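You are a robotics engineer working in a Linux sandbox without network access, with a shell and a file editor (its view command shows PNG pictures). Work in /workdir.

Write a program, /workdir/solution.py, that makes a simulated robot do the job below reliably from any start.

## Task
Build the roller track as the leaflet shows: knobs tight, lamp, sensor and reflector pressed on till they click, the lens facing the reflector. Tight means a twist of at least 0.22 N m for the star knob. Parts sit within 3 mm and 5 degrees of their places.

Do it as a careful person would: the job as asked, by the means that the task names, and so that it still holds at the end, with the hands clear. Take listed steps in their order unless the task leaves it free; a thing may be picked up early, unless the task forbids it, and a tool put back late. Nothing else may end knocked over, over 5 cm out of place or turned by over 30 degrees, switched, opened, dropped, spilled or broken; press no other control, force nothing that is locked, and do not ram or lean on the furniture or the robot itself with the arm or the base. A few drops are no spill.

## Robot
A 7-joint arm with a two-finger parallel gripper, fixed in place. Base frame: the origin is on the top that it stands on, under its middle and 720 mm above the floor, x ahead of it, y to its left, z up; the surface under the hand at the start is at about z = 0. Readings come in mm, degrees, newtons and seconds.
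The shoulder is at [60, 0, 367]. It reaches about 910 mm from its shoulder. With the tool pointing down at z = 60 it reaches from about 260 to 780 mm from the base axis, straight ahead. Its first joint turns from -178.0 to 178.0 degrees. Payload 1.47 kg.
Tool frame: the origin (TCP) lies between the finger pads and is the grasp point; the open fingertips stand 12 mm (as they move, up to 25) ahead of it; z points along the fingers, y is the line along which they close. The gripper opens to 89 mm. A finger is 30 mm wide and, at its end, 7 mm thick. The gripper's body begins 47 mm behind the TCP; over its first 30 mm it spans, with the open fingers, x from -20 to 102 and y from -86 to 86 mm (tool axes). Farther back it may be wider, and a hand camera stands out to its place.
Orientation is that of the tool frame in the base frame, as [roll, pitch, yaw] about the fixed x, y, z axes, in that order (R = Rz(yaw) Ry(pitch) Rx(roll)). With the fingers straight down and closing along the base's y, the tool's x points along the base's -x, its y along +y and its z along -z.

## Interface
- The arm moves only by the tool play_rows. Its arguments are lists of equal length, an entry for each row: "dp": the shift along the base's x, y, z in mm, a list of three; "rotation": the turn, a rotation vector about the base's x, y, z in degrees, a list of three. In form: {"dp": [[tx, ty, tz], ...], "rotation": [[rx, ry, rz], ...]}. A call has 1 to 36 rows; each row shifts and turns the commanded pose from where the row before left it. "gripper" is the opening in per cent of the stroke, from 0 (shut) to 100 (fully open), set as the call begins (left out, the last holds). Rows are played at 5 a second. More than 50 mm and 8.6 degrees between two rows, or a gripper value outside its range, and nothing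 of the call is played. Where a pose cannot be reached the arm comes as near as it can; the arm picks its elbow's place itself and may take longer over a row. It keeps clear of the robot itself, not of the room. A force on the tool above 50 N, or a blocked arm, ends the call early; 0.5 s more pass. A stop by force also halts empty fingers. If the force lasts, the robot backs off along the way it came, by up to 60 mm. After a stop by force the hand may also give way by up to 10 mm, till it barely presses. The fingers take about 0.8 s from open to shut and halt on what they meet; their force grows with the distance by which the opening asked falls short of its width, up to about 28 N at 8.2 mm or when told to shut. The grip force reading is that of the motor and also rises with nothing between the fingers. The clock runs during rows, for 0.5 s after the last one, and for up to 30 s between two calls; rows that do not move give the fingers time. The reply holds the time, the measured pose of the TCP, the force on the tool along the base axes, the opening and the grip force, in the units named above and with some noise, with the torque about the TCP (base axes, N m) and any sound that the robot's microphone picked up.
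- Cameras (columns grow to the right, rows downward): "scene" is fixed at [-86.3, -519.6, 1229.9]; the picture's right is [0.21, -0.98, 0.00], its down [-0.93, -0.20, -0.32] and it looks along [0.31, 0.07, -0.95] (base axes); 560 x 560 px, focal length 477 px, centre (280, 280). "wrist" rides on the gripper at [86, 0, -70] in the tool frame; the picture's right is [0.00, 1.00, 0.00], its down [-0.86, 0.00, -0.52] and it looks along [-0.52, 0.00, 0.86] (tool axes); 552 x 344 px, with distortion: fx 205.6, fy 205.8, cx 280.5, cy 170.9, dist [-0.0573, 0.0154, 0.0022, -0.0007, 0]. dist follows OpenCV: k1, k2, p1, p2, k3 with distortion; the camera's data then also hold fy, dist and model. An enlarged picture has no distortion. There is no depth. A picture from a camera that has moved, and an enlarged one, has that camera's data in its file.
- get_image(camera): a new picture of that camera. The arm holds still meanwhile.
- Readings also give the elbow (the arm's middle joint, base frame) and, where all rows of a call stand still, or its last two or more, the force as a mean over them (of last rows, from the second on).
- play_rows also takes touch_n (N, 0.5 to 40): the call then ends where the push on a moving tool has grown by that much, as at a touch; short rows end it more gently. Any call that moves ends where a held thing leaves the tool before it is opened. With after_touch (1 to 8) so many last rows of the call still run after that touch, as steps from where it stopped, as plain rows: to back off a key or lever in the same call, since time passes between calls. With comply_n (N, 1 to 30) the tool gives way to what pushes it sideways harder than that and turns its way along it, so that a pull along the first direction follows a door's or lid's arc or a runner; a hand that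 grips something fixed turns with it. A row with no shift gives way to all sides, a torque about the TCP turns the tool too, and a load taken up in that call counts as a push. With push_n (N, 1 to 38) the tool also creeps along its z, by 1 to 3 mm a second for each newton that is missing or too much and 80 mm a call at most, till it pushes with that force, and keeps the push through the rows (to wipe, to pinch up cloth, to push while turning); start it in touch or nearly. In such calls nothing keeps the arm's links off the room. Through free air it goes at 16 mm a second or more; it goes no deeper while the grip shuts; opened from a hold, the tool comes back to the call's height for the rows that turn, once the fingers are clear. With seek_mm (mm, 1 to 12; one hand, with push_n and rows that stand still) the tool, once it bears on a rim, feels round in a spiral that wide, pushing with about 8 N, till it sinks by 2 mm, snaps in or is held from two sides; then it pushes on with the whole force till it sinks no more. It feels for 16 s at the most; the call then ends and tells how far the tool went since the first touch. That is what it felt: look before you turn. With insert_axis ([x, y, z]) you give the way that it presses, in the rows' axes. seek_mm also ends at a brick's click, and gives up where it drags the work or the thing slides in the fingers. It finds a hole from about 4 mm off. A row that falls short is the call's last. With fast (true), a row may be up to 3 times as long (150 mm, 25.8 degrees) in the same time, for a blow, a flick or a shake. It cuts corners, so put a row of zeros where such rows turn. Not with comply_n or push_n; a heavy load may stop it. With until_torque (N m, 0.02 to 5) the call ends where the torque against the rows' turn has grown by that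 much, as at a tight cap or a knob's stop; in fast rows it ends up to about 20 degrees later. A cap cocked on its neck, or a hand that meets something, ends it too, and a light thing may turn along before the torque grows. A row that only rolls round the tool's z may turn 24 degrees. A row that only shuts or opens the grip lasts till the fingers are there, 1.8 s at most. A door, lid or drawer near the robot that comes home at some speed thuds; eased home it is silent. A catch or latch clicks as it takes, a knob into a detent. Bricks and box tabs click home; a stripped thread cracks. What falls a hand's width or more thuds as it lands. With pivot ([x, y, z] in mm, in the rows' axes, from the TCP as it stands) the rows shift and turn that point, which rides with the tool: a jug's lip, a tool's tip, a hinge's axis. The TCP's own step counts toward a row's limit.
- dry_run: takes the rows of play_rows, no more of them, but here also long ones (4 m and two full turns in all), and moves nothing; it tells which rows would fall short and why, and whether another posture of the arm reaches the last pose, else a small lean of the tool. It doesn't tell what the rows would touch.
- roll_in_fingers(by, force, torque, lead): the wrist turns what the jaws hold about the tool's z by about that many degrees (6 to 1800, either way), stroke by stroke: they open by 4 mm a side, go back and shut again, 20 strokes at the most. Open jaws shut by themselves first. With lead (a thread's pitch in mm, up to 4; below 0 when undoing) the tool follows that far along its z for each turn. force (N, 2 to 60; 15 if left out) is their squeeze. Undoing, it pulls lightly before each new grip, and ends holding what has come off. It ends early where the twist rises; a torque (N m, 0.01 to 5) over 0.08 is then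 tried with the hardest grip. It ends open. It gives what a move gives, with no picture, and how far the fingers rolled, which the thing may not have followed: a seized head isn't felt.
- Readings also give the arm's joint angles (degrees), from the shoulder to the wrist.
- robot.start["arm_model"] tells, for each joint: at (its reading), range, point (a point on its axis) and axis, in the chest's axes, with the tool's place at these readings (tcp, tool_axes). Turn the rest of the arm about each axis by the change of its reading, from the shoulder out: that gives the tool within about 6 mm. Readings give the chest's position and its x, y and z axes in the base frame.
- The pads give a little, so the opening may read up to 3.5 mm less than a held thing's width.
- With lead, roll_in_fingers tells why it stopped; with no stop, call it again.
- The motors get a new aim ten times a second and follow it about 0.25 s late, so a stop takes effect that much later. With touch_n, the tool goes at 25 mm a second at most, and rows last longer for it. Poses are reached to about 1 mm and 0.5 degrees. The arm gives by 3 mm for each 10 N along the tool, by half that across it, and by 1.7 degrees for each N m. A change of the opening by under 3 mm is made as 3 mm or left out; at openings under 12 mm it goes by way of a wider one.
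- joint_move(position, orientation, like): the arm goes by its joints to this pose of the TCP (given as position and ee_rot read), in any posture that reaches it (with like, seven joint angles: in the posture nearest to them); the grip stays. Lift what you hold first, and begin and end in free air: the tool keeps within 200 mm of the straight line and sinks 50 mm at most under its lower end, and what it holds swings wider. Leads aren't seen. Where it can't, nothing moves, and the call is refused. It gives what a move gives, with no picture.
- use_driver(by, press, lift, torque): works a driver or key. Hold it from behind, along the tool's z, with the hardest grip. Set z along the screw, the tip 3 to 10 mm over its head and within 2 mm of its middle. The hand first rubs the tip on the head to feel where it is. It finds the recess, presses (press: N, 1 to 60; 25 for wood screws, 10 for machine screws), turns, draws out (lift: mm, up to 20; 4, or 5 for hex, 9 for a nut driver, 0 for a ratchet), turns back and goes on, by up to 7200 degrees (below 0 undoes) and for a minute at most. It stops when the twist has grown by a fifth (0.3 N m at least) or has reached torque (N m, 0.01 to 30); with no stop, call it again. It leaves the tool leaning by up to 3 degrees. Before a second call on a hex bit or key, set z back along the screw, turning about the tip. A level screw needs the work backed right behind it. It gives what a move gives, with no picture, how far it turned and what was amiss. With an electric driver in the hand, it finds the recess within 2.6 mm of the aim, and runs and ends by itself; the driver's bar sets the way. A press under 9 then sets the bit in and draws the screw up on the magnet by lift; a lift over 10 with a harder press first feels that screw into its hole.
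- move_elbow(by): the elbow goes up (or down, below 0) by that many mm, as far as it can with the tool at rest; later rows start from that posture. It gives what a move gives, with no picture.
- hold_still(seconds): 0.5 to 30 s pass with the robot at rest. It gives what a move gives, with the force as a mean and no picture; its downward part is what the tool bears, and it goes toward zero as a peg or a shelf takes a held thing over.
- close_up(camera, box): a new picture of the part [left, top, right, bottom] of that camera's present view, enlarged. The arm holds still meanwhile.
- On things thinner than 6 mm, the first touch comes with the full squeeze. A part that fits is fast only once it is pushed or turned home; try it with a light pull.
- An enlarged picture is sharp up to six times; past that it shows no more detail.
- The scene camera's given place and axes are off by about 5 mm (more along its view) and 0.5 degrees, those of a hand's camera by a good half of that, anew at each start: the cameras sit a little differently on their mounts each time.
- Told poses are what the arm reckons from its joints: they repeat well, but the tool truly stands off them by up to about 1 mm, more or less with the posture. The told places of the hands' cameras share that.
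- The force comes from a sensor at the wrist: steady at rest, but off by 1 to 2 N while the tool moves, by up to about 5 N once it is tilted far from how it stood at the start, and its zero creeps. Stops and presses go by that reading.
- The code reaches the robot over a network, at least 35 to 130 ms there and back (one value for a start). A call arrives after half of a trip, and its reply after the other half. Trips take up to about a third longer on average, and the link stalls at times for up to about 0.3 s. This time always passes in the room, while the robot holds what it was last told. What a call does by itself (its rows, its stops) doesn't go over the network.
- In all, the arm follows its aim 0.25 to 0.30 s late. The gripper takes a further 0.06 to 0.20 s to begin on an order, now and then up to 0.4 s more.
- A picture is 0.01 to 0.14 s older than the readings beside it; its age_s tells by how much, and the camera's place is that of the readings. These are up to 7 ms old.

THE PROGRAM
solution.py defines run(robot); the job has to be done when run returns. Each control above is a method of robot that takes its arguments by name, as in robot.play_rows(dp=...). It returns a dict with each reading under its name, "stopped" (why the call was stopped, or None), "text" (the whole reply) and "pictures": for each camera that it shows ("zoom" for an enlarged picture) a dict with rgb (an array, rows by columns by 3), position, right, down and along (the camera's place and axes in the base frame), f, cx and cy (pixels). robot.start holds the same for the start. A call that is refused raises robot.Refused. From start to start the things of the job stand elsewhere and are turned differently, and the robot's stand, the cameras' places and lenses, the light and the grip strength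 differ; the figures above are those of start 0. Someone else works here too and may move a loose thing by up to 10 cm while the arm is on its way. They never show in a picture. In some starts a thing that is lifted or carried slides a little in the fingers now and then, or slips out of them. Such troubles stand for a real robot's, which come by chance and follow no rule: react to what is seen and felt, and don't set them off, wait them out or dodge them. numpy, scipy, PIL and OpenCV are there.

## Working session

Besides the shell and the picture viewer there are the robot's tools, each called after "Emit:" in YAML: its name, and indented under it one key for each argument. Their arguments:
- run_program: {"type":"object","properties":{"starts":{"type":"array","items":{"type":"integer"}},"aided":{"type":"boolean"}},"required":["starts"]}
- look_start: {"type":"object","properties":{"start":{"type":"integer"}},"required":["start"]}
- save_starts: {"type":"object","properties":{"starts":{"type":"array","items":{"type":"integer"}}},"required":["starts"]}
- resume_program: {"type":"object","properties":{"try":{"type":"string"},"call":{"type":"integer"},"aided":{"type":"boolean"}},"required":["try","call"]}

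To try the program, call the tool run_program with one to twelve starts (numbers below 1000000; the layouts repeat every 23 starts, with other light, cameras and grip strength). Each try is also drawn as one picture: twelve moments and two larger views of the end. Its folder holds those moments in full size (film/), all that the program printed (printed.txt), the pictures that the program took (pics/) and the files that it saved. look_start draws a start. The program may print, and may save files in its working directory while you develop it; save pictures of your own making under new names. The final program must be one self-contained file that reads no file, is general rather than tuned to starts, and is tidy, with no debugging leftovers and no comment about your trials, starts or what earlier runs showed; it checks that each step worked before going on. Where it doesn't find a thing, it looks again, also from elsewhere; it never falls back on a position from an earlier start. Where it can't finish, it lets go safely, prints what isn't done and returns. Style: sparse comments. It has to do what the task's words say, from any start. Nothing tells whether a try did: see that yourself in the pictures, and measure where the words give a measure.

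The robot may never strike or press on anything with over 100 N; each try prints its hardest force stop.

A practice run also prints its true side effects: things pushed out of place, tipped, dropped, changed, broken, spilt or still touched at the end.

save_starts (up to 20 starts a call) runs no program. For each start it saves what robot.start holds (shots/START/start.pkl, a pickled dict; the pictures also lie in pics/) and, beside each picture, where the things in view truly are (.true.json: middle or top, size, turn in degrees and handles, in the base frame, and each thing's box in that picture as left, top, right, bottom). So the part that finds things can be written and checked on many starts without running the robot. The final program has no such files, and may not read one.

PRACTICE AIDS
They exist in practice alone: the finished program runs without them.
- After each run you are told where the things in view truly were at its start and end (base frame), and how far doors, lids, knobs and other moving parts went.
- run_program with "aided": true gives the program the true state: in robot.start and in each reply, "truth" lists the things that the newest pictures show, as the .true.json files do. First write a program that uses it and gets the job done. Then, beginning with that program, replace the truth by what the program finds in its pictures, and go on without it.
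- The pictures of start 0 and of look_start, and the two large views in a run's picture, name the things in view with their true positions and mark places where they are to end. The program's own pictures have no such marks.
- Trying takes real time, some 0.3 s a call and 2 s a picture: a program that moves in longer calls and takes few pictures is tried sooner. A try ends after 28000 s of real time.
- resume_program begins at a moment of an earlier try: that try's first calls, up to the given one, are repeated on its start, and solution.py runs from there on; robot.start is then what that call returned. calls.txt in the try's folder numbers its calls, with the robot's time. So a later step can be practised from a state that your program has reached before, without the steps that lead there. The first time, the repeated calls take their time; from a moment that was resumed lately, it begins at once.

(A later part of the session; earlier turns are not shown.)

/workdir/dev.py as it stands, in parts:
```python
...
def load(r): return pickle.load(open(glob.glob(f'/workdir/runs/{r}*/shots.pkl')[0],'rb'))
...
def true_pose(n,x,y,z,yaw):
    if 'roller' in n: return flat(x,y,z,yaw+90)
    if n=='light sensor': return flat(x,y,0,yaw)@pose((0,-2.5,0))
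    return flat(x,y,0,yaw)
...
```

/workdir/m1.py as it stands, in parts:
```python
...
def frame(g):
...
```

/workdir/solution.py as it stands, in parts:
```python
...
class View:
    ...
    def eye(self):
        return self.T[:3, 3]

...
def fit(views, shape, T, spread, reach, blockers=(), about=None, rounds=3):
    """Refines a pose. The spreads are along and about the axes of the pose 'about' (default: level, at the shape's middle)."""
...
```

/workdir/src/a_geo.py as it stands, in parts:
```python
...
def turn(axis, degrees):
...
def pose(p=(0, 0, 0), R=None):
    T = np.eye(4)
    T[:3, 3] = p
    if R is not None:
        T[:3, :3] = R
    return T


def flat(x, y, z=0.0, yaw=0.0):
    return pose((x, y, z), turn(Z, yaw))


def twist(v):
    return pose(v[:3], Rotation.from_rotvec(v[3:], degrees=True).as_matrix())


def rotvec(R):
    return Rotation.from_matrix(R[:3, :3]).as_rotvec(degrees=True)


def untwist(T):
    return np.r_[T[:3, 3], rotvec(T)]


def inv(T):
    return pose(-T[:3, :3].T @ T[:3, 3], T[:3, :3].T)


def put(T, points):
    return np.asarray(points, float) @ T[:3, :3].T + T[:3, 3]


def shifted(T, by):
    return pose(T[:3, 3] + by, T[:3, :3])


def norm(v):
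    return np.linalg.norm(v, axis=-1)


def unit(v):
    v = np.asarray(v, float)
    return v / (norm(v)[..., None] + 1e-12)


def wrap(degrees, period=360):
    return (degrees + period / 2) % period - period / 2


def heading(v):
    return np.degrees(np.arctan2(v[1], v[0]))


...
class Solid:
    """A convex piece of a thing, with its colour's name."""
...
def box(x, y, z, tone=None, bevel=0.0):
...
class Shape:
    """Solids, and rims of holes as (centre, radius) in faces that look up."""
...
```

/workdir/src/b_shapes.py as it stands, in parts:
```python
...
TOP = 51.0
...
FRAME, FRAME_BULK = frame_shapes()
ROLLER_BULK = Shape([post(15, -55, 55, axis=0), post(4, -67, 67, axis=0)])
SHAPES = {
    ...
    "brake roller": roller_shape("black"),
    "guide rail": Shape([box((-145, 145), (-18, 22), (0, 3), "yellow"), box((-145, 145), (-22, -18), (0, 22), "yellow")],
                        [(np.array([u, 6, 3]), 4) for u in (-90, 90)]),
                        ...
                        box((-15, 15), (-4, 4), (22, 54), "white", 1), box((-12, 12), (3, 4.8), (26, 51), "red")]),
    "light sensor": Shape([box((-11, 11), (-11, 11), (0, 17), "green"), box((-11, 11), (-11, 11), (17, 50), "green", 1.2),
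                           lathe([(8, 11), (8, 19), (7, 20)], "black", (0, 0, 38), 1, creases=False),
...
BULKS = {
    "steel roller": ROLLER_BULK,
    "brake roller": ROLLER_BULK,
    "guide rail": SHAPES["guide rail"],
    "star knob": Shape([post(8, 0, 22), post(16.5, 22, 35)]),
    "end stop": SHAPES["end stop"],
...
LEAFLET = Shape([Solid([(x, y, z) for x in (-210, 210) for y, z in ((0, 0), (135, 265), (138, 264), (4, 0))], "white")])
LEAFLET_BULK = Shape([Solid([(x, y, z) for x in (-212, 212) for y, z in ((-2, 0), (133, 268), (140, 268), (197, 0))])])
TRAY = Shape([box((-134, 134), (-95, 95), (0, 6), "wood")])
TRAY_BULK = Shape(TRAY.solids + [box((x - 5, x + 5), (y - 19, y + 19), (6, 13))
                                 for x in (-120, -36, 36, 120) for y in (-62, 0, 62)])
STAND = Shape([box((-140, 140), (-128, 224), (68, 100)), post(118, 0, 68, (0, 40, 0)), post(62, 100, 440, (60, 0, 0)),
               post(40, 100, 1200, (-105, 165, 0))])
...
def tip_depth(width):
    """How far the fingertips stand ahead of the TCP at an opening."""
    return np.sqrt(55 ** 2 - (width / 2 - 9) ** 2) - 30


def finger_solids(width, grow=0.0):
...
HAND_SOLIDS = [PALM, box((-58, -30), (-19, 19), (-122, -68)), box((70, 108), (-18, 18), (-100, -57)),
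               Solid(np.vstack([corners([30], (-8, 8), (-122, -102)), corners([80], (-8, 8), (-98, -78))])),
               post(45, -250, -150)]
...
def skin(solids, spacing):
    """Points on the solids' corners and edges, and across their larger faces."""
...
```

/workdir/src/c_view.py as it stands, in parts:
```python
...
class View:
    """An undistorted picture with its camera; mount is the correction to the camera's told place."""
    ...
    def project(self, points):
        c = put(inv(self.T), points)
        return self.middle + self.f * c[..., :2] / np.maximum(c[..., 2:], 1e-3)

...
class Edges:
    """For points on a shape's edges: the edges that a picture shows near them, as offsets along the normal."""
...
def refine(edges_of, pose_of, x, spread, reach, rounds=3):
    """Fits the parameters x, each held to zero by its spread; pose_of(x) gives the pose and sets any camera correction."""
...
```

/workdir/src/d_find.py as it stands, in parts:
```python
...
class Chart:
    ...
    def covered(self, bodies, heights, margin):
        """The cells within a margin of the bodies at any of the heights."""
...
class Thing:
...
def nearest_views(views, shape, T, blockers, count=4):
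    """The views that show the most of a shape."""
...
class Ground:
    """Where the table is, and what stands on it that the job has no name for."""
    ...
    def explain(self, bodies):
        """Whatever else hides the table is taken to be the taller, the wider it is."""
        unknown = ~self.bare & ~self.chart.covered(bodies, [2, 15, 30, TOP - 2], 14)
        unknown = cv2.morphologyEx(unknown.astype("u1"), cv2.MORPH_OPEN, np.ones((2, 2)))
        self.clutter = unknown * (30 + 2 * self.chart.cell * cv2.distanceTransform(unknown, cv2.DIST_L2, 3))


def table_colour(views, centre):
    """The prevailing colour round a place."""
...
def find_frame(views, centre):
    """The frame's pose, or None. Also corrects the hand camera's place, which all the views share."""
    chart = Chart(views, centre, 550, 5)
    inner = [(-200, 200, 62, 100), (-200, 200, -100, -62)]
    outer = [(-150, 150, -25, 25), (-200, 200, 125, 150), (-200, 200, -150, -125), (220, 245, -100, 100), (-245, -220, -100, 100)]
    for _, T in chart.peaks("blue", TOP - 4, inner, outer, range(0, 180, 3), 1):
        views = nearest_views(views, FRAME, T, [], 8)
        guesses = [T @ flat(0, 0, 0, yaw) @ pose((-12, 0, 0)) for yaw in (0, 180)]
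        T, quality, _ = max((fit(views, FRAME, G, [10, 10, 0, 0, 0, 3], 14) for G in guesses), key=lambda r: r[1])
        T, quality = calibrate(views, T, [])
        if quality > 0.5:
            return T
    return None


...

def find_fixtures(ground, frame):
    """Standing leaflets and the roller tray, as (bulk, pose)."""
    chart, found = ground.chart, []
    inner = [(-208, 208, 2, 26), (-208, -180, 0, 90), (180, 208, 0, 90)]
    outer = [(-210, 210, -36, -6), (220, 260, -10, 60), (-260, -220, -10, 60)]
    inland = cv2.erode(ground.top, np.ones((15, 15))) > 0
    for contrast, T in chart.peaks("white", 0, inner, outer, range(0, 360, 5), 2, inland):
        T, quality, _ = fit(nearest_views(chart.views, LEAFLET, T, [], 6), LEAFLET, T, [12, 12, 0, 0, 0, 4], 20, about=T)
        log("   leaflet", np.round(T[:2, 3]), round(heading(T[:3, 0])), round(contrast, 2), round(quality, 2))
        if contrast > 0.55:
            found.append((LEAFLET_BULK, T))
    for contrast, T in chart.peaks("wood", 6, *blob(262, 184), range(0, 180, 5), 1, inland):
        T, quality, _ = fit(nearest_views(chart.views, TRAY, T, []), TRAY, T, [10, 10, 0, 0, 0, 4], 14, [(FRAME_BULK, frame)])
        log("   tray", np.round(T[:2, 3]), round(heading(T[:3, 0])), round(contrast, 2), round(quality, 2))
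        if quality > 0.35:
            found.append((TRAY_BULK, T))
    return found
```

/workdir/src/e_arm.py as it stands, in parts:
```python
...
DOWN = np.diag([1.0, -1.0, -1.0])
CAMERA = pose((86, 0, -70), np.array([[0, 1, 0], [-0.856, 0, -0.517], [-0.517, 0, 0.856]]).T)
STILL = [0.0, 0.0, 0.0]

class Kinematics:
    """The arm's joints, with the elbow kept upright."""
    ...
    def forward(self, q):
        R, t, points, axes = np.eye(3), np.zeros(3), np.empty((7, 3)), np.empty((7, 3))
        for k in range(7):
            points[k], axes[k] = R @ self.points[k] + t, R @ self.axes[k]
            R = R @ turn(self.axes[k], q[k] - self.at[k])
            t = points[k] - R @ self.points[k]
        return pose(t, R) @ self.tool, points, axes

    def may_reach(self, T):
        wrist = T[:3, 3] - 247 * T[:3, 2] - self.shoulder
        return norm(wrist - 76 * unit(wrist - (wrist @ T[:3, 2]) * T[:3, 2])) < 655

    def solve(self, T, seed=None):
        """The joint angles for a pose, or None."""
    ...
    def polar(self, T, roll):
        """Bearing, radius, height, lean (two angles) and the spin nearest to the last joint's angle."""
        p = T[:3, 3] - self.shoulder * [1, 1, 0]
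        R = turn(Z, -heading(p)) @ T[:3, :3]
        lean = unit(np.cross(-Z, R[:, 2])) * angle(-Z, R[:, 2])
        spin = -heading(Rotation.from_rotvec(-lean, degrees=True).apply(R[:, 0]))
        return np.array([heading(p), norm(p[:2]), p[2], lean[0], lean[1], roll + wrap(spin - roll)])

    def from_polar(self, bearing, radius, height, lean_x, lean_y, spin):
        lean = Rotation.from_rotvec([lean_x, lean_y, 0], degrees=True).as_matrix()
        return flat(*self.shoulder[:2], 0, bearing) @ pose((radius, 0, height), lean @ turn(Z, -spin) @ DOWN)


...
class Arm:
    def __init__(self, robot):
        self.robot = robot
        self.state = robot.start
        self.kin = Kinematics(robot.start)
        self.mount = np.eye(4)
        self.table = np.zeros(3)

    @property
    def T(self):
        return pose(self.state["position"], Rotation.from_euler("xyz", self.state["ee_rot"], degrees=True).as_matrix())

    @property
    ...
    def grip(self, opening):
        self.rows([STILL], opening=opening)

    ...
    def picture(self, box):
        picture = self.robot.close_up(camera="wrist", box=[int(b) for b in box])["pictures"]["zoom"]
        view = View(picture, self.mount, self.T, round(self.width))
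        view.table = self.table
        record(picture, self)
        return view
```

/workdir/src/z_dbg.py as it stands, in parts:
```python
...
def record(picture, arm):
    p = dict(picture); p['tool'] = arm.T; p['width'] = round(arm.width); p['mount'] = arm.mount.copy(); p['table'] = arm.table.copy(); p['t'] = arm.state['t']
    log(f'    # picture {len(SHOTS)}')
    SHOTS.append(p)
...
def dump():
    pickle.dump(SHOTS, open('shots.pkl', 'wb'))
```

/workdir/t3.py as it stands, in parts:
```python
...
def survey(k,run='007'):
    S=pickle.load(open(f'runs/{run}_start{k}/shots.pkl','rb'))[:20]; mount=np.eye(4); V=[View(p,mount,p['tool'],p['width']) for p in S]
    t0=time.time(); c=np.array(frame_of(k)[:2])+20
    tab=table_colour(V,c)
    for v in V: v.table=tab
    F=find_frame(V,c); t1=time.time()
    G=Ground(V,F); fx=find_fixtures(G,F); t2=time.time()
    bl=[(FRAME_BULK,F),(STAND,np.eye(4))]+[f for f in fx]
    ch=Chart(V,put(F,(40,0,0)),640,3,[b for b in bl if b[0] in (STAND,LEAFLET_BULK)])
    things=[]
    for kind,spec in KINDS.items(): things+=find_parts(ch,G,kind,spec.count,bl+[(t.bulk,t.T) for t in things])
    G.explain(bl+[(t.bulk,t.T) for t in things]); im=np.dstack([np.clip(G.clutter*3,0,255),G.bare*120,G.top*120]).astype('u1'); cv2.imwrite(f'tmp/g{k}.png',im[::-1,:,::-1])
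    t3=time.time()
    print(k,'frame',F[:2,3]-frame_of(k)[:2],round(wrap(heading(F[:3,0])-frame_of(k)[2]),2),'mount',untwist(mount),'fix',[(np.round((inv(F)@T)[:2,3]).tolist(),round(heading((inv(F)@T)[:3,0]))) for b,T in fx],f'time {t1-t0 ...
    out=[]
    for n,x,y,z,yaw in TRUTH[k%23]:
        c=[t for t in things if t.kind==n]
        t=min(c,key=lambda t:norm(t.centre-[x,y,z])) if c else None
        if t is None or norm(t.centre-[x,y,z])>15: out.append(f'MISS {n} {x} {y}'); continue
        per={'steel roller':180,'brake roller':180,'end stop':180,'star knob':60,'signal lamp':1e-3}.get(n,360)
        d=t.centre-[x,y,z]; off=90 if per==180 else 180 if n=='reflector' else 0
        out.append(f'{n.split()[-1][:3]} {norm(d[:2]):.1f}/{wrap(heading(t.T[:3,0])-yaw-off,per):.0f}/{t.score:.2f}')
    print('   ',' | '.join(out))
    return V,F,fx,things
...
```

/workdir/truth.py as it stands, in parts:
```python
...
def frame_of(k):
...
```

View /workdir/tmp/a.png

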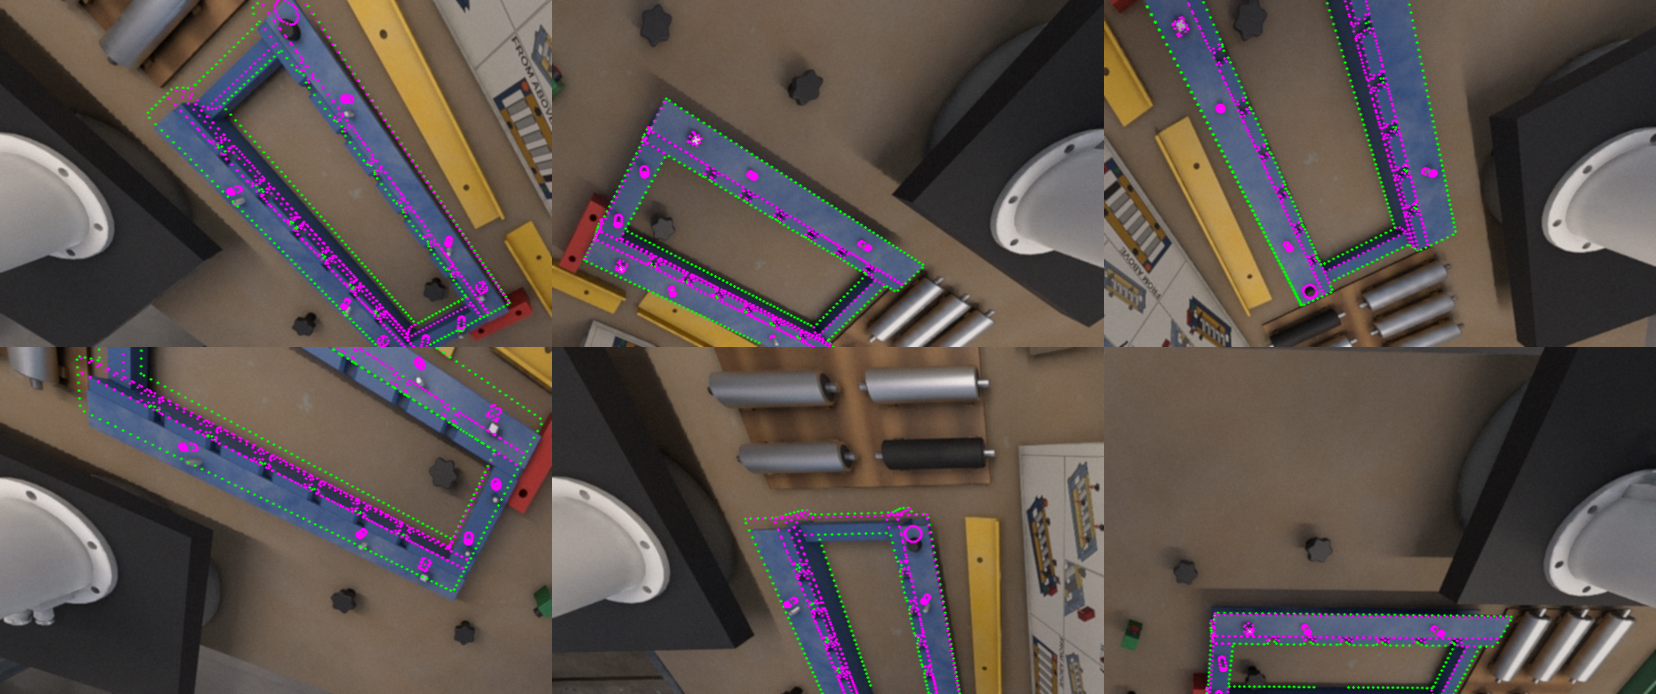

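```bash
cd /workdir && export OMP_NUM_THREADS=1; python3 - <<'EOF'
s=open('src/d_find.py').read()
a=s.index('        views = nearest_views(views, FRAME, T, [], 8)'); b=s.index('def find_fixtures')
s=s[:a]+'''        views = nearest_views(views, FRAME, T, [], 10)
        T = calibrate(views, T @ pose((-12, 0, 0)), 26, lambda points, tone, contour: contour & (np.abs(points[:, 0]) < 160))[0]
        guesses = [T @ pose((12, 0, 0)) @ flat(0, 0, 0, yaw) @ pose((-12, 0, 0)) for yaw in (0, 180)]
        T = max((fit(views, FRAME, G, [10, 10, 0, 0, 0, 3], 14) for G in guesses), key=lambda r: r[1])[0]
        T, quality = calibrate(views, calibrate(views, T, 10)[0], 3)
        if quality > 0.5:
            return T
    return None


def calibrate(views, frame, reach, pick=None):
    def pose_of(x):
        views[0].mount[:] = twist(x[3:])
        return frame @ flat(x[0], x[1], 0, x[2])

    def edges_of(now, within):
        return [Edges(v, FRAME, now, within, spacing=10, pick=pick) for v in views]

    x, quality, _ = refine(edges_of, pose_of, np.r_[0, 0, 0, untwist(views[0].mount)], [9, 9, 2, 2, 2, 3, 0.3, 0.3, 0.3], reach)
    log("   calibrate", np.round(x, 2), round(quality, 2))
    return pose_of(x), quality


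'''+s[b:]
open('src/d_find.py','w').write(s)
EOF
cat > t6.py <<'EOF'
from t3 import *
for k in range(12):
    S=pickle.load(open(f'runs/007_start{k}/shots.pkl','rb'))[:20]; mount=np.eye(4); V=[View(p,mount,p['tool'],p['width']) for p in S]
    c=np.array(frame_of(k)[:2]); tab=table_colour(V,c)
    for v in V: v.table=tab
    F=find_frame(V,c); vs=nearest_views(V,FRAME,F,[],10); F,q=calibrate(vs,F,2)
    res=np.array([untwist(inv(F)@fit([v],FRAME,F,[3,3,0,0,0,1],3)[0])[[0,1,5]] for v in vs[:6]])
    print(k,F[:2,3]-c,round(wrap(heading(F[:3,0])-frame_of(k)[2]),2),round(q,2),untwist(mount),'per-view sd',res.std(0))
EOF
python3 t6.py
```

```text
0 [-1.06 -1.2 ] -0.19 0.8 [-0.77  0.4  -3.77  0.16 -0.02 -0.06] per-view sd [0.56 0.37 0.07]
1 [-0.72 -2.05] -0.19 0.83 [-2.59 -1.53  6.13 -0.12  0.23  0.23] per-view sd [0.38 0.31 0.04]
2 [-0.49 -2.02] -0.21 0.85 [-0.46 -1.94 10.31  0.03 -0.14  0.15] per-view sd [0.23 0.18 0.07]
3 [-0.57 -1.78] -0.15 0.77 [ 1.37 -2.38 -6.99  0.2   0.22  0.38] per-view sd [0.46 0.25 0.03]
4 [ 0.07 -0.7 ] -0.01 0.8 [-3.36  1.09  2.17  0.19 -0.23  0.23] per-view sd [0.35 0.18 0.06]
5 [-2.35 -1.77] -0.26 0.85 [-2.21  2.43  0.13  0.46  0.32  0.48] per-view sd [0.27 0.15 0.04]
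6 [ 0.84 -1.17] -0.05 0.87 [ 1.11 -1.57  3.9   0.05  0.04  0.39] per-view sd [0.45 0.18 0.04]
7 [0.2  0.53] -0.1 0.84 [-0.35 -3.92 -0.3  -0.09 -0.07  0.15] per-view sd [0.32 0.23 0.04]
8 [-0.67 -0.52] -0.07 0.82 [ 0.87 -2.62 -0.12 -0.04  0.19 -0.27] per-view sd [0.23 0.18 0.05]
9 [-1.3  -1.18] -0.25 0.81 [ 2.15  0.3  -2.37 -0.01 -0.29  0.48] per-view sd [0.36 0.2  0.04]
10 [-0.46 -0.49] 0.04 0.88 [-3.99 -1.39  3.23 -0.11 -0.24  0.26] per-view sd [0.31 0.26 0.06]
11 [ 0.31 -1.03] -0.08 0.83 [ 0.7  -3.55  1.8   0.01  0.18 -0.19] per-view sd [0.34 0.2  0.06]
```

```bash
cd /workdir && python3 - <<'EOF'
s=open('src/e_arm.py').read()
s=s.replace('''CAMERA = pose((86, 0, -70), np.array([[0, 1, 0], [-0.856, 0, -0.517], [-0.517, 0, 0.856]]).T)
''','')
s=s.replace('''        self.table = np.zeros(3)

    @property
    def T''','''        self.table = np.zeros(3)
        self.camera = View(robot.start["pictures"]["wrist"])
        self.camera_place = inv(self.T) @ self.camera.told

    @property
    def T''')
s=s.replace('''        record(picture, self)
        return view
''','''        record(picture, self)
        return view

    def look(self, points):
        """An enlarged picture that takes in the points, as far as the camera sees them."""
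        self.camera.told = self.T @ self.camera_place
        size = self.camera.size
        pixels = np.clip(self.camera.project(points), 0, size)
        low, high = pixels.min(0), pixels.max(0)
        half = np.minimum(np.maximum((high - low) / 2 + 8, 30), (170, 130))
        half = np.minimum(np.maximum(half, half[::-1] * 0.7), size / 2)
        middle = np.clip((low + high) / 2, half, size - half)
        return self.picture([*(middle - half), *(middle + half)])
''')
open('src/e_arm.py','w').write(s)
s=open('src/b_shapes.py').read()
s=s.replace('''LEAFLET_BULK = Shape([Solid([(x, y, z) for x in (-212, 212) for y, z in ((-2, 0), (133, 268), (140, 268), (197, 0))])])
''','''LEAFLET_BULK = Shape([Solid([(x, y, z) for x in (-215, 215) for y, z in ((-4, 0), (131, 268), (140, 268), (197, 0))])])
''')
open('src/b_shapes.py','w').write(s)
EOF
cat > src/f_plan.py <<'EOF'
# ---------------------------------------------------------------- planning

BACK_OFF = 75.0


class Hold:
    """Where the pads take a part: a point, the line across (or the axis of a round piece), the width there,
    and how far the fingertips pass that point. A hold with a max_tilt is good for fitting the part."""

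    def __init__(self, centre, line, width, bites, cost=0.0, max_tilt=-1, round_=False):
        self.centre, self.line, self.width = np.array(centre, float), line, width
        self.bites, self.cost, self.max_tilt, self.round = bites, cost, max_tilt, round_


ROLLER_HOLDS = ([Hold((x, 0, 0), X, 30, (11, 8, 5.5), abs(x) / 10, 30 if abs(x) < 30 else -1, True) for x in (0, 15, -15, 32, -32, 47, -47)]
                + [Hold((x, 0, 0), X, 8, (9, 6), 9, round_=True) for x in (72, -72)])
HOLDS = {
    "steel roller": ROLLER_HOLDS,
    "brake roller": ROLLER_HOLDS,
    "guide rail": [Hold((x, -20, 14), Y, 4, (8, 5, 2, -1), abs(x) / 12, -1 if x else 0) for x in (0, 25, -25, 50, -50)],
    "star knob": [Hold((0, 0, 28), Z, 30, (6,), 0, 0, True), Hold((0, 0, 24), Z, 30, (12, 8), round_=True)],
    "end stop": [Hold((x, 0, 30), Y, 24, (12, 6, 0), abs(x) / 10, -1 if x else 0) for x in (0, 20, -20, 42, -42)],
    "reflector": [Hold((0, 0.4, 41), Y, 8.8, (12, 7), 0, 0), Hold((0, 0, 40), X, 30, (12, 7), 1)],
    "light sensor": [Hold((0, 0, 38), X, 22, (13, 8), 0, 0), Hold((0, 2.5, 34), Y, 37, (12,), 3)],
    "signal lamp": [Hold((0, 0, 28), Z, 30, (10, 7), 0, 0, True)],
}
SYMMETRY = {"steel roller": 180, "brake roller": 180, "end stop": 180, "star knob": 15, "signal lamp": 15}


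@functools.lru_cache(maxsize=None)
def hand_points(width, fine=True):
    solids = finger_solids(width)
    tips, rest = solids[0::4] + solids[1::4], solids[2::4] + solids[3::4] + HAND_SOLIDS
    return np.vstack([skin(tips, 5 if fine else 14), skin(rest, 14 if fine else 28)])


@functools.lru_cache(maxsize=None)
def part_points(kind):
    return skin(BULKS[kind].solids, 10)


def clearance(points, bodies, limit):
    low, high = points.min(0), points.max(0)
    for bulk, T in bodies:
        centre = put(T, bulk.centre)
        if norm(centre - np.clip(centre, low, high)) < bulk.radius + limit:
            limit = min(limit, bulk.gap(put(inv(T), points), limit).min())
            if limit < -3:
                break
    return limit


def swept(points, direction, distances):
    return (points + np.multiply.outer(distances, direction)[:, None]).reshape(-1, 3)


def crowding(gap):
    return 8 / gap - 1 if gap > 0.7 else np.inf


class Grasp:
    def __init__(self, T, hold, opening, in_hand, direct, lift, cost):
        self.T, self.hold, self.opening, self.in_hand = T, hold, opening, in_hand
        self.direct, self.lift, self.cost = direct, lift, cost

    @property
    def above(self):
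        return shifted(self.T, -BACK_OFF * self.T[:3, 2])


class World:
    """What is known of the table, and which moves it allows."""

    def __init__(self, kin, frame, ground, fixtures):
        self.kin, self.frame, self.ground = kin, frame, ground
        self.fixtures = [(STAND, np.eye(4))] + fixtures
        self.things = []

    def bodies(self, *without):
        return [(FRAME_BULK, self.frame), *self.fixtures] + [(t.bulk, t.T) for t in self.things if t not in without]

    def masks(self):
        return [body for body in self.fixtures if body[0] is not TRAY_BULK]

    def intrusion(self, points):
        """How deep the points reach into things that have no name."""
        return max(0.0, (self.ground.chart.at(self.ground.clutter, points) - points[:, 2]).max())

    def posture(self, T, seed=None):
        q = self.kin.solve(T, seed) if self.kin.may_reach(T) else None
        if q is None:
            return None
        forearm = np.linspace(*self.kin.forward(q)[1][[3, 5]], 8)
        return q if clearance(forearm, self.fixtures[1:], 70) > 65 else None

    def stances(self, thing):
        """Rows of (cost, hold, tool axes before tilting, tilt, lean), cheapest first."""
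        rows = []
        for hold in HOLDS[thing.kind]:
            line = thing.T[:3, :3] @ hold.line
            if hold.round and abs(line[2]) > 0.7:
                across = [(thing.T[:3, :3] @ turn(Z, a) @ Y, 0.02 * abs(wrap(a, 60)) * (thing.kind == "star knob"))
                          for a in range(0, 360, 15)]
            elif hold.round:
                across = [(s * turn(line, a) @ unit(np.cross(line, Z)), abs(a) / 12) for a in range(-32, 33, 8) for s in (1, -1)]
            else:
                across = [(line, 0), (-line, 0)] * int(abs(line[2]) < 0.7)
            for y, cost in across:
                z = unit(-Z + y[2] * y)
                R = np.c_[np.cross(y, z), y, z]
                for tilt in range(-48, 49, 6):
                    for lean in [0] if hold.round else range(-36, 37, 6):
                        rough = abs(tilt) > hold.max_tilt or lean != 0
                        rows.append((hold.cost + cost + abs(tilt) / 10 + abs(lean) / 4 + 6 * rough, hold, R, tilt, lean))
        return sorted(rows, key=lambda row: row[0])

    def grasp(self, thing, target=None, ignore=(), near=None, worst=30.0):
        """The best way to take a thing; direct if it can be fitted at the target in that grip."""
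        bodies = [b for b in self.bodies(thing, *ignore) if norm(put(b[1], b[0].centre) - thing.centre) < b[0].radius + 380]
        best = None
        for cost, hold, R, tilt, lean in self.stances(thing):
            if cost >= worst:
                break
            centre = put(thing.T, hold.centre)
            square = R @ turn(Y, tilt)
            R = square @ turn(X, lean)
            if near is not None:
                cost += min(norm(rotvec(R @ near[:3, :3].T)) / 100, 0.8)
            for bite in hold.bites:
                T = pose(centre - R[:, 2] * (tip_depth(hold.width) - bite), R)
                total = cost + (hold.bites[0] - bite) / 4
                if total >= worst or not self.kin.may_reach(T):
                    continue
                shut = put(T, hand_points(round(hold.width)))
                if shut[:, 2].min() < 1.9:
                    continue
                fit_cost, opening = self.entry(thing, T, hold.width, lean, bodies, worst - total)
                if total + fit_cost >= worst:
                    continue
                q = self.posture(T)
                if q is None or self.posture(shifted(T, -BACK_OFF * R[:, 2]), q) is None:
                    break
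                total += fit_cost + max(0, abs(q[6]) - 130) / 30 + min(self.intrusion(shut), 80) / 10
                in_hand = inv(pose(centre - square[:, 2] * (tip_depth(hold.width) - bite), square)) @ thing.T
                direct = abs(tilt) <= hold.max_tilt and lean == 0
                if direct and target is not None and self.seating(thing, in_hand, hold.width, target) is None:
                    direct, total = False, total + 6
                lift_cost, lift = self.exit(thing, T, shut, in_hand, q, bodies)
                if total + lift_cost < worst:
                    worst = total + lift_cost
                    best = Grasp(T, hold, opening, in_hand, direct and target is not None, lift, worst)
        return best

    def entry(self, thing, T, width, lean, bodies, worst):
        """The cost and the opening with which the fingers get down round a thing."""
        best = worst, None
        shut = clearance(put(T, hand_points(round(width))), bodies, 8)
        for spare in (22, 32, 14, 9) if crowding(shut) < worst else ():
            opening = round(width + spare)
            points = swept(put(T, hand_points(opening)), -T[:3, 2], [0, 7, 16, 30, 50, BACK_OFF])
            own = clearance(points[points[:, 2] < 120], [(thing.bulk, thing.T)], 8)
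            cost = 0.5 * crowding(own + 1) + (spare != 22) * 0.1
            if cost < best[0]:
                cost += crowding(clearance(points, bodies, shut))
                best = min(best, (cost, opening), key=lambda pair: pair[0])
        return best

    def exit(self, thing, T, hand, in_hand, q, bodies):
        """The cost and the direction of the first lift."""
        points = np.vstack([hand[::2], put(thing.T, part_points(thing.kind))])
        best = np.inf, None
        for direction in (Z, unit(Z - T[:3, 2]), -T[:3, 2]):
            gap = clearance(swept(points, direction, [12, 22, 34, 48, BACK_OFF]), bodies, 4)
            if gap > -1.5 and 1 - gap / 4 < best[0] - 0.1 and self.posture(shifted(T, BACK_OFF * direction), q) is not None:
                best = 1 - gap / 4, direction
        return best

    def variants(self, kind, in_hand, place):
        """The tool's poses that put a held part at a place."""
        if "roller" in kind:
            x = in_hand[:3, 0]
            y = unit(np.cross(-Z, x))
            in_hand = pose(in_hand[:3, 3], np.c_[x, y, np.cross(x, y)])
        return [place @ flat(0, 0, 0, yaw) @ inv(in_hand) for yaw in range(0, 360, SYMMETRY.get(kind, 360))]

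    def seating(self, thing, in_hand, width, target, near=None):
        """The tool's pose that fits a held part at the target, or None."""
        bodies, best = self.bodies(thing), (np.inf, None)
        for T in self.variants(thing.kind, in_hand, target):
            q = self.posture(T)
            if q is None:
                continue
            cost = max(0, abs(q[6]) - 110) / 30 + (0 if near is None else abs(q[6] - near) / 150)
            if cost < best[0]:
                cost += crowding(1 + clearance(swept(put(T, hand_points(round(width) + 8)), Z, [0, 12, 30]), bodies, 7))
                best = min(best, (cost, T), key=lambda pair: pair[0])
        return best[1]

    def parking(self, thing, in_hand, width):
        """The tool's pose that sets a held part down on the bare table, where it is easy to take, or None."""
        chart, bodies = self.ground.chart, self.bodies(thing)
        free = (self.ground.clutter == 0) & (self.ground.top > 0) & ~chart.covered(bodies, [2, 15, 30, TOP - 2, 80], 4)
        free &= ~chart.covered([(OPENING, self.frame)], [TOP - 2], 4)
        room = cv2.distanceTransform(free.astype("u1"), cv2.DIST_L2, 3) * chart.cell
        spots = chart.xy[::2, ::2][room[::2, ::2] > 30]
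        radius = norm(spots - self.kin.shoulder[:2])
        half = (thing.shape.vertices.max(0) - thing.shape.vertices.min(0)) / 2
        spine = np.outer(np.linspace(-1, 1, 9), X * max(half[0] - half[1], 0))
        rows = []
        for yaw in range(0, 360, 15):
            least = chart.at(room, spots[:, None] + (spine @ turn(Z, yaw).T)[:, :2]).min(1) - half[1]
            cost = (np.clip(60 - least, 0, None) / 8 + norm(spots - thing.centre[:2]) / 250
                    + np.clip(np.abs(radius - 470) - 130, 0, None) / 15)
            rows += [(cost[k], flat(*spots[k], 15 * ("roller" in thing.kind), yaw)) for k in np.argsort(cost)[:150:5] if least[k] > 12]
        best = np.inf, None
        for cost, place in sorted(rows, key=lambda row: row[0]):
            if cost >= best[0]:
                break
            T = self.variants(thing.kind, in_hand, place)[0]
            q = self.posture(T)
            if q is None or self.posture(shifted(T, BACK_OFF * Z), q) is None:
                continue
            hand = put(T, hand_points(round(width) + 20, False))
            points = np.vstack([swept(hand, Z, [0, 30, BACK_OFF]), swept(hand, -T[:3, 2], [30, BACK_OFF])])
            cost += 3 * crowding(clearance(points, bodies, 20) / 2.5) + abs(q[6]) / 150 + self.intrusion(hand) / 10
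            if cost < best[0] and self.grasp(Thing(thing.kind, place), ignore=[thing], worst=3):
                best = cost, T
        return best[1]

    def route(self, start, roll, goal, load, bodies):
        """The lowest clear path round the shoulder between two poses, for the load's points (tool frame), or None."""
        q = self.kin.solve(goal)
        if q is None:
            return None
        a, b = self.kin.polar(start, roll), self.kin.polar(goal, q[6])

        def margin(poses):
            points = np.vstack([put(T, load) for T in poses])
            return min(clearance(points, bodies, 16), points[:, 2].min(), 16 - self.intrusion(points) / 4)

        needed = min(margin([start]), margin([goal])) - 1.5
        for height, bulge in [(0, 0)] + list(itertools.product((120, 150, 190, 240, 300, 350, 410), (0, 1))):
            knots = [a, a.copy(), (a + b) / 2, b.copy(), b]
            for knot in knots[1:4]:
                knot[2] = max(knot[2], height)
            if bulge:
                knots[2][[1, 3, 4]] = 420, 0, 0
            line = [a]
            for u, v in zip(knots, knots[1:]):
                count = np.abs((v - u) * [np.radians(max(u[1], v[1])), 1, 1, 3, 3, 2.5]).max() / 24
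                line += list(np.linspace(u, v, int(np.ceil(count)) + 1)[1:])
            poses = [self.kin.from_polar(*x) for x in line[1:]] or [goal]
            if margin(poses) < needed:
                continue
            seed = q
            for T in poses[:0:-2]:
                seed = self.posture(T, seed * [1, 1, 0, 1, 1, 1, 1])
                if seed is None:
                    break
            else:
                return poses
        return None
EOF
python3 - <<'EOF'
s=open('/workdir/src/b_shapes.py').read()
s=s.replace('ROLLER_BULK = Shape','OPENING = Shape([box((-170, 190), (-60, 60), (0, TOP))])\nROLLER_BULK = Shape')
open('/workdir/src/b_shapes.py','w').write(s)
EOF
cat > t7.py <<'EOF'
from t3 import *
import io,contextlib,os
def world_of(k):
    f=f'tmp/w{k}.pkl'
    st=pickle.load(open(f'shots/{k}/start.pkl','rb')); kin=Kinematics(st)
    if not os.path.exists(f):
        with contextlib.redirect_stdout(io.StringIO()): V,F,fx,things=survey(k)
        G=Ground(V,F); w=World(kin,F,G,fx); w.things=things; G.explain(w.bodies()); G.chart.views=[];G.chart.clear=[]
        pickle.dump((F,G,[(b is LEAFLET_BULK,T) for b,T in fx]),open(f,'wb'))
    F,G,fx=pickle.load(open(f,'rb'))
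    w=World(kin,F,G,[(LEAFLET_BULK if l else TRAY_BULK,T) for l,T in fx])
    w.things=[Thing(t[0],true_pose(*t[:4],t[4]+(90 if t[0]=='end stop' else 180 if t[0]=='reflector' else 0))) for t in TRUTH[k]]
    return w
PL={'steel roller':flat(-26,0,45,90),'brake roller':flat(130,0,45,90),'guide rail':flat(0,80,51),'star knob':flat(90,86,54),'end stop':flat(200,0,51,90),'reflector':flat(168,86,51,180),'light sensor':flat(168,-86,51),'signal lamp':flat(-170,86,51)}
if __name__=='__main__':
  for k in eval(sys.argv[1]):
    w=world_of(k); out=[]; tt=0
    for t in w.things:
        t0=time.time(); g=w.grasp(t,w.frame@PL[t.kind]); dt=time.time()-t0; tt+=dt
        if g is None: out.append(f'NONE {t.kind} {t.centre[:2].round()} {dt:.0f}s'); continue
        if g.cost>2.5 or not g.direct:
            s=f'{t.kind.split()[-1]} r{norm(t.centre[:2]-[60,0]):.0f} c{g.cost:.1f} x{g.hold.centre[0]:.0f} w{g.hold.width}/{g.opening} tilt{np.degrees(np.arcsin(g.T[2,0])):.0f} lean{np.degrees(np.arcsin(g.T[2,1])):.0f} {dt:.1f}s'
            if not g.direct:
                t0=time.time(); P=w.parking(t,g.in_hand,g.hold.width); s+=f' park {None if P is None else P[:2,3].round()} {time.time()-t0:.1f}s'
            out.append(s)
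    print(k,f'{tt:.0f}s\n   '+'\n   '.join(out),flush=True)
EOF
export OMP_NUM_THREADS=1; python3 t7.py 'range(0,12,2)' > tmp/o1.txt 2>&1 & python3 t7.py 'range(1,12,2)' > tmp/o2.txt 2>&1; wait; cat tmp/o1.txt tmp/o2.txt
```

```text
0 10s
   roller r136 c4.0 x0 w30/52 tilt-18 lean0 0.6s
   roller r156 c4.0 x0 w30/52 tilt-18 lean0 1.2s
   rail r474 c26.5 x0 w4/13 tilt0 lean-36 6.6s park [ -47. -340.] 0.2s
   rail r835 c13.5 x0 w4/36 tilt0 lean30 0.1s park [ -47. -340.] 0.2s
   reflector r714 c10.3 x0 w8.8/41 tilt-12 lean-12 0.1s park [  63. -593.] 0.3s
   lamp r802 c8.3 x0 w30/52 tilt24 lean0 0.1s park [  43. -584.] 0.6s
2 32s
   roller r226 c18.6 x72 w8/17 tilt0 lean0 1.8s park [   4. -413.] 0.4s
   roller r188 c8.7 x0 w30/52 tilt-12 lean0 5.0s park [   4. -345.] 0.3s
   roller r252 c5.9 x0 w30/52 tilt0 lean0 4.7s park [  94. -341.] 0.2s
   roller r445 c5.9 x0 w30/52 tilt0 lean0 5.9s park [534. 229.] 0.4s
   roller r343 c6.8 x0 w30/52 tilt0 lean0 9.0s park [584. 219.] 0.3s
   rail r444 c12.3 x0 w4/13 tilt0 lean-12 5.4s park [  14. -341.] 0.2s
   knob r813 c8.3 x0 w30/52 tilt24 lean0 0.0s park [  84. -453.] 0.5s
   sensor r732 c6.5 x0 w22/44 tilt6 lean0 0.0s park [  94. -470.] 0.3s
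4 6s
   roller r277 c18.3 x-72 w8/17 tilt0 lean-24 3.2s park [502. 184.] 0.5s
   rail r458 c9.3 x0 w4/13 tilt0 lean0 0.3s
   NONE star knob [ 312. -453.] 2s
   sensor r745 c7.1 x0 w22/44 tilt12 lean0 0.0s park [ 134. -567.] 0.4s
   lamp r823 c8.9 x0 w30/52 tilt30 lean0 0.0s park [ 134. -562.] 0.3s
6 3s
   roller r206 c5.5 x0 w30/44 tilt-24 lean0 0.9s
   rail r807 c17.5 x25 w4/18 tilt18 lean-17 0.5s park [ 438. -412.] 0.2s
   lamp r777 c7.7 x0 w30/52 tilt18 lean0 0.1s park [ 434. -442.] 0.4s
8 3s
   roller r187 c2.7 x0 w30/52 tilt-12 lean0 0.7s
   rail r775 c9.1 x0 w4/36 tilt0 lean12 0.1s park [  23. -509.] 0.2s
   knob r784 c7.7 x0 w30/52 tilt18 lean0 0.0s park [  13. -584.] 0.4s
   reflector r497 c18.4 x0 w8.8/41 tilt48 lean-4 1.5s park [  63. -366.] 0.4s
10 2s
   roller r155 c3.7 x0 w30/52 tilt-18 lean0 0.4s
   roller r175 c2.7 x0 w30/52 tilt-12 lean0 0.7s
   rail r430 c4.6 x0 w4/13 tilt0 lean0 0.2s
   rail r763 c8.5 x0 w4/36 tilt12 lean0 0.1s park [ 366. -425.] 0.2s
   stop r749 c9.2 x0 w24/46 tilt12 lean0 0.1s park [ 438. -458.] 0.3s
   knob r813 c8.6 x0 w30/52 tilt24 lean0 0.1s park [ 444. -445.] 0.4s
   sensor r738 c7.1 x0 w22/44 tilt12 lean0 0.0s park [ 448. -448.] 0.3s
1 7s
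   roller r188 c2.7 x0 w30/52 tilt-12 lean0 0.5s
   roller r187 c2.7 x0 w30/52 tilt-12 lean0 0.7s
   roller r327 c2.7 x0 w30/52 tilt0 lean8 0.3s
   rail r442 c13.6 x0 w4/13 tilt0 lean-12 3.4s park [  73. -341.] 0.2s
   stop r817 c9.5 x0 w24/46 tilt-36 lean0 0.1s park [  63. -549.] 0.3s
   knob r738 c6.5 x0 w30/52 tilt6 lean0 0.0s park [  53. -589.] 0.2s
   knob r757 c7.1 x0 w30/52 tilt12 lean0 0.0s park [  43. -587.] 0.3s
   sensor r461 c25.6 x0 w22/54 tilt48 lean-23 1.3s park [  93. -438.] 0.4s
3 2s
   stop r517 c11.9 x42 w24/46 tilt0 lean0 0.7s park [  83. -603.] 0.3s
   lamp r785 c7.7 x0 w30/52 tilt18 lean0 0.0s park [ 162. -586.] 0.3s
5 6s
   roller r188 c2.7 x0 w30/52 tilt-12 lean0 0.5s
   rail r423 c14.0 x0 w4/13 tilt0 lean18 4.3s park [ -48. -591.] 0.2s
   rail r750 c7.6 x0 w4/26 tilt6 lean0 0.0s park [ -48. -589.] 0.2s
   knob r784 c7.7 x0 w30/52 tilt18 lean0 0.0s park [  52. -475.] 0.3s
7 13s
   roller r188 c2.7 x0 w30/52 tilt-12 lean0 0.5s
   roller r187 c2.7 x0 w30/52 tilt-12 lean0 0.8s
   roller r342 c6.8 x0 w30/52 tilt0 lean0 10.5s park [544. 212.] 0.6s
   rail r734 c7.6 x0 w4/26 tilt6 lean0 0.1s park [   4. -596.] 0.2s
   knob r724 c6.5 x0 w30/52 tilt-6 lean0 0.3s park [  34. -600.] 0.3s
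   sensor r777 c12.0 x0 w22/44 tilt-24 lean-5 0.4s park [  34. -603.] 0.3s
   lamp r740 c6.5 x0 w30/52 tilt6 lean0 0.0s park [  54. -507.] 0.3s
9 5s
   roller r181 c4.8 x0 w30/44 tilt-6 lean-8 3.9s
   roller r366 c2.6 x0 w30/52 tilt0 lean-8 0.3s
   rail r800 c10.4 x0 w4/36 tilt24 lean0 0.1s park [  13. -481.] 0.2s
   knob r795 c8.3 x0 w30/52 tilt24 lean0 0.1s park [  73. -583.] 0.3s
   lamp r806 c8.3 x0 w30/52 tilt24 lean0 0.1s park [  73. -594.] 0.3s
11 5s
   roller r188 c2.7 x0 w30/52 tilt-12 lean0 0.5s
   roller r293 c16.2 x-47 w30/39 tilt0 lean8 3.1s park [585. 244.] 0.3s
   rail r450 c10.9 x0 w4/13 tilt0 lean0 1.1s
   rail r791 c9.5 x0 w4/36 tilt18 lean0 0.0s park [   4. -574.] 0.2s
   reflector r748 c8.1 x0 w8.8/41 tilt6 lean-6 0.0s park [  54. -599.] 0.3s
   lamp r731 c6.5 x0 w30/52 tilt6 lean0 0.0s park [  54. -598.] 0.3s
```

```bash
cd /workdir && python3 - <<'EOF'
s=open('src/f_plan.py').read()
a=s.index('ROLLER_HOLDS ='); b=s.index('SYMMETRY =')
s=s[:a]+'''ROLLER_HOLDS = ([Hold((x, 0, 0), X, 30, (11, 8, 5.5), abs(x) / 10, 30 if abs(x) < 30 else -1, True) for x in (0, 15, -15, 32, -32, 47, -47)]
                + [Hold((x, 0, 0), X, 8, (9, 6), 9, round_=True) for x in (72, -72)])
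HOLDS = {
    "steel roller": ROLLER_HOLDS,
    "brake roller": ROLLER_HOLDS,
    "guide rail": [Hold((x, -20, 14), Y, 4, (8, 5, 2, -1), abs(x) / 12, -1 if x else 0) for x in (0, 25, -25, 50, -50)],
    "star knob": [Hold((0, 0, 28), Z, 30, (6,), 0, 0, True), Hold((0, 0, 24), Z, 30, (12, 6), round_=True)],
    "end stop": [Hold((x, 0, 30), Y, 24, (12, 6, 0), abs(x) / 10, -1 if x else 0) for x in (0, 20, -20, 42, -42)],
    "reflector": [Hold((0, 0.4, 41), Y, 8.8, (12, 7), 0, 0), Hold((0, 0, 40), Z, 26, (12, 7), 1.5, round_=True)],
    "light sensor": [Hold((0, 0, 38), X, 22, (13, 8), 0, 0), Hold((0, 0, 36), Z, 30, (12, 7), 1.5, round_=True)],
    "signal lamp": [Hold((0, 0, 28), Z, 30, (10, 7), 0, 0, True)],
}
'''+s[b:]
a=s.index('    def stances'); b=s.index('    def entry(')
s=s[:a]+'''    def stances(self, thing):
        """Rows of (cost, hold, tool axes before tilting, tilt, lean, slide along the pads), cheapest first."""
        rows = []
        for hold in HOLDS[thing.kind]:
            line, leans = thing.T[:3, :3] @ hold.line, range(-36, 37, 6)
            if hold.round and abs(line[2]) > 0.7:
                across = [(thing.T[:3, :3] @ turn(Z, a) @ Y, 0.02 * abs(wrap(a, 60)) * (thing.kind == "star knob"))
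                          for a in range(0, 360, 15)]
                leans = range(-18, 19, 6)
            elif hold.round:
                across = [(s * turn(line, a) @ unit(np.cross(line, Z)), abs(a) / 12) for a in range(-32, 33, 8) for s in (1, -1)]
                leans = [0]
            else:
                across = [(line, 0), (-line, 0)] * int(abs(line[2]) < 0.7)
            slides = (0, 7, -7) if thing.shape.radius < 40 else [0]
            for y, cost in across:
                z = unit(-Z + y[2] * y)
                R = np.c_[np.cross(y, z), y, z]
                for tilt, lean, slide in itertools.product(range(-48, 49, 6), leans, slides):
                    extra = abs(tilt) / 10 + abs(lean) / 4 + abs(slide) / 4 + REGRIP * (not hold.fits(tilt, slide))
                    rows.append((hold.cost + cost + extra, hold, R, tilt, lean, slide))
        return sorted(rows, key=lambda row: row[0])

    def grasp(self, thing, target=None, ignore=(), near=None, worst=30.0):
        """The best way to take a thing; direct if it can be fitted at the target in that grip."""
        bodies = [b for b in self.bodies(thing, *ignore) if norm(put(b[1], b[0].centre) - thing.centre) < b[0].radius + 380]
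        best, seats = None, {}
        for cost, hold, R, tilt, lean, slide in self.stances(thing):
            if cost >= worst:
                break
            square = pose(put(thing.T, hold.centre), R @ turn(Y, tilt))
            if near is not None:
                cost += min(norm(rotvec(square @ inv(near))) / 100, 0.8)
            for bite in hold.bites:
                offset = pose((slide, 0, bite - tip_depth(hold.width)))
                T = square @ pose(R=turn(X, lean)) @ offset
                total = cost + (hold.bites[0] - bite) / 4
                if total >= worst or not self.kin.may_reach(T):
                    continue
                in_hand = inv(square @ offset) @ thing.T
                direct = hold.fits(tilt, slide) and target is not None
                if direct:
                    key = id(hold), tilt, hold.round or in_hand[:3, :3].round(1).tobytes()
                    if key not in seats:
                        seats[key] = self.seating(thing, in_hand, hold.width, target) is not None
                    direct, total = seats[key], total + REGRIP * (not seats[key])
                shut = put(T, hand_points(round(hold.width)))
                if total >= worst or shut[:, 2].min() < 1.9:
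                    continue
                fit_cost, opening = self.entry(thing, T, hold.width, bodies, worst - total)
                if opening is None:
                    continue
                q = self.posture(T)
                if q is None or self.posture(shifted(T, -BACK_OFF * T[:3, 2]), q) is None:
                    break
                lift_cost, lift = self.exit(thing, T, shut, q, bodies)
                total += fit_cost + lift_cost + max(0, abs(q[6]) - 130) / 30 + min(self.intrusion(shut), 80) / 10
                if total < worst:
                    worst, best = total, Grasp(T, hold, opening, in_hand, direct, lift, total)
        return best

'''+s[b:]
s=s.replace("def entry(self, thing, T, width, lean, bodies, worst)","def entry(self, thing, T, width, bodies, worst)").replace("def exit(self, thing, T, hand, in_hand, q, bodies)","def exit(self, thing, T, hand, q, bodies)")
s=s.replace('''self.max_tilt, self.round = bites, cost, max_tilt, round_
''','''self.max_tilt, self.round = bites, cost, max_tilt, round_

    def fits(self, tilt, slide):
        return abs(tilt) <= self.max_tilt and not slide
''')
s=s.replace("BACK_OFF = 75.0\n","BACK_OFF = 75.0\nREGRIP = 6.0  # the cost of setting a part down to take it anew\n")
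s=s.replace("norm(spots - thing.centre[:2]) / 250","(norm(spots - thing.centre[:2]) + norm(spots - self.frame[:2, 3])) / 300")
s=s.replace("best = min(best, (cost, opening), key=lambda pair: pair[0])\n        return best","best = min(best, (cost, opening), key=lambda pair: pair[0])\n        return best")
open('src/f_plan.py','w').write(s)
EOF
sed -i "s/if g.cost>2.5 or not g.direct:/if g.cost>9.6:/" t7.py
export OMP_NUM_THREADS=1; python3 t7.py 'range(0,12,2)' > tmp/o1.txt 2>&1 & python3 t7.py 'range(1,12,2)' > tmp/o2.txt 2>&1; wait; cat tmp/o1.txt tmp/o2.txt
```

```text
0 10s
   rail r474 c20.5 x0 w4/13 tilt0 lean-36 5.0s
2 6s
   roller r226 c18.6 x72 w8/17 tilt0 lean0 2.3s park [   4. -413.] 0.5s
4 11s
   roller r277 c18.3 x-72 w8/17 tilt0 lean-24 3.6s park [   4. -308.] 0.2s
   knob r518 c10.7 x0 w30/39 tilt0 lean-18 5.3s
6 3s
   rail r807 c12.2 x0 w4/18 tilt0 lean-36 0.1s
8 2s
   
10 3s
   
1 4s
   
3 3s
   stop r517 c11.9 x42 w24/46 tilt0 lean0 0.8s park [  33. -423.] 0.4s
5 2s
   
7 3s
   
9 6s
   rail r800 c10.4 x0 w4/36 tilt24 lean0 0.1s park [  23. -361.] 0.3s
11 6s
   roller r293 c16.2 x-47 w30/39 tilt0 lean8 3.5s park [585. 244.] 0.3s
```

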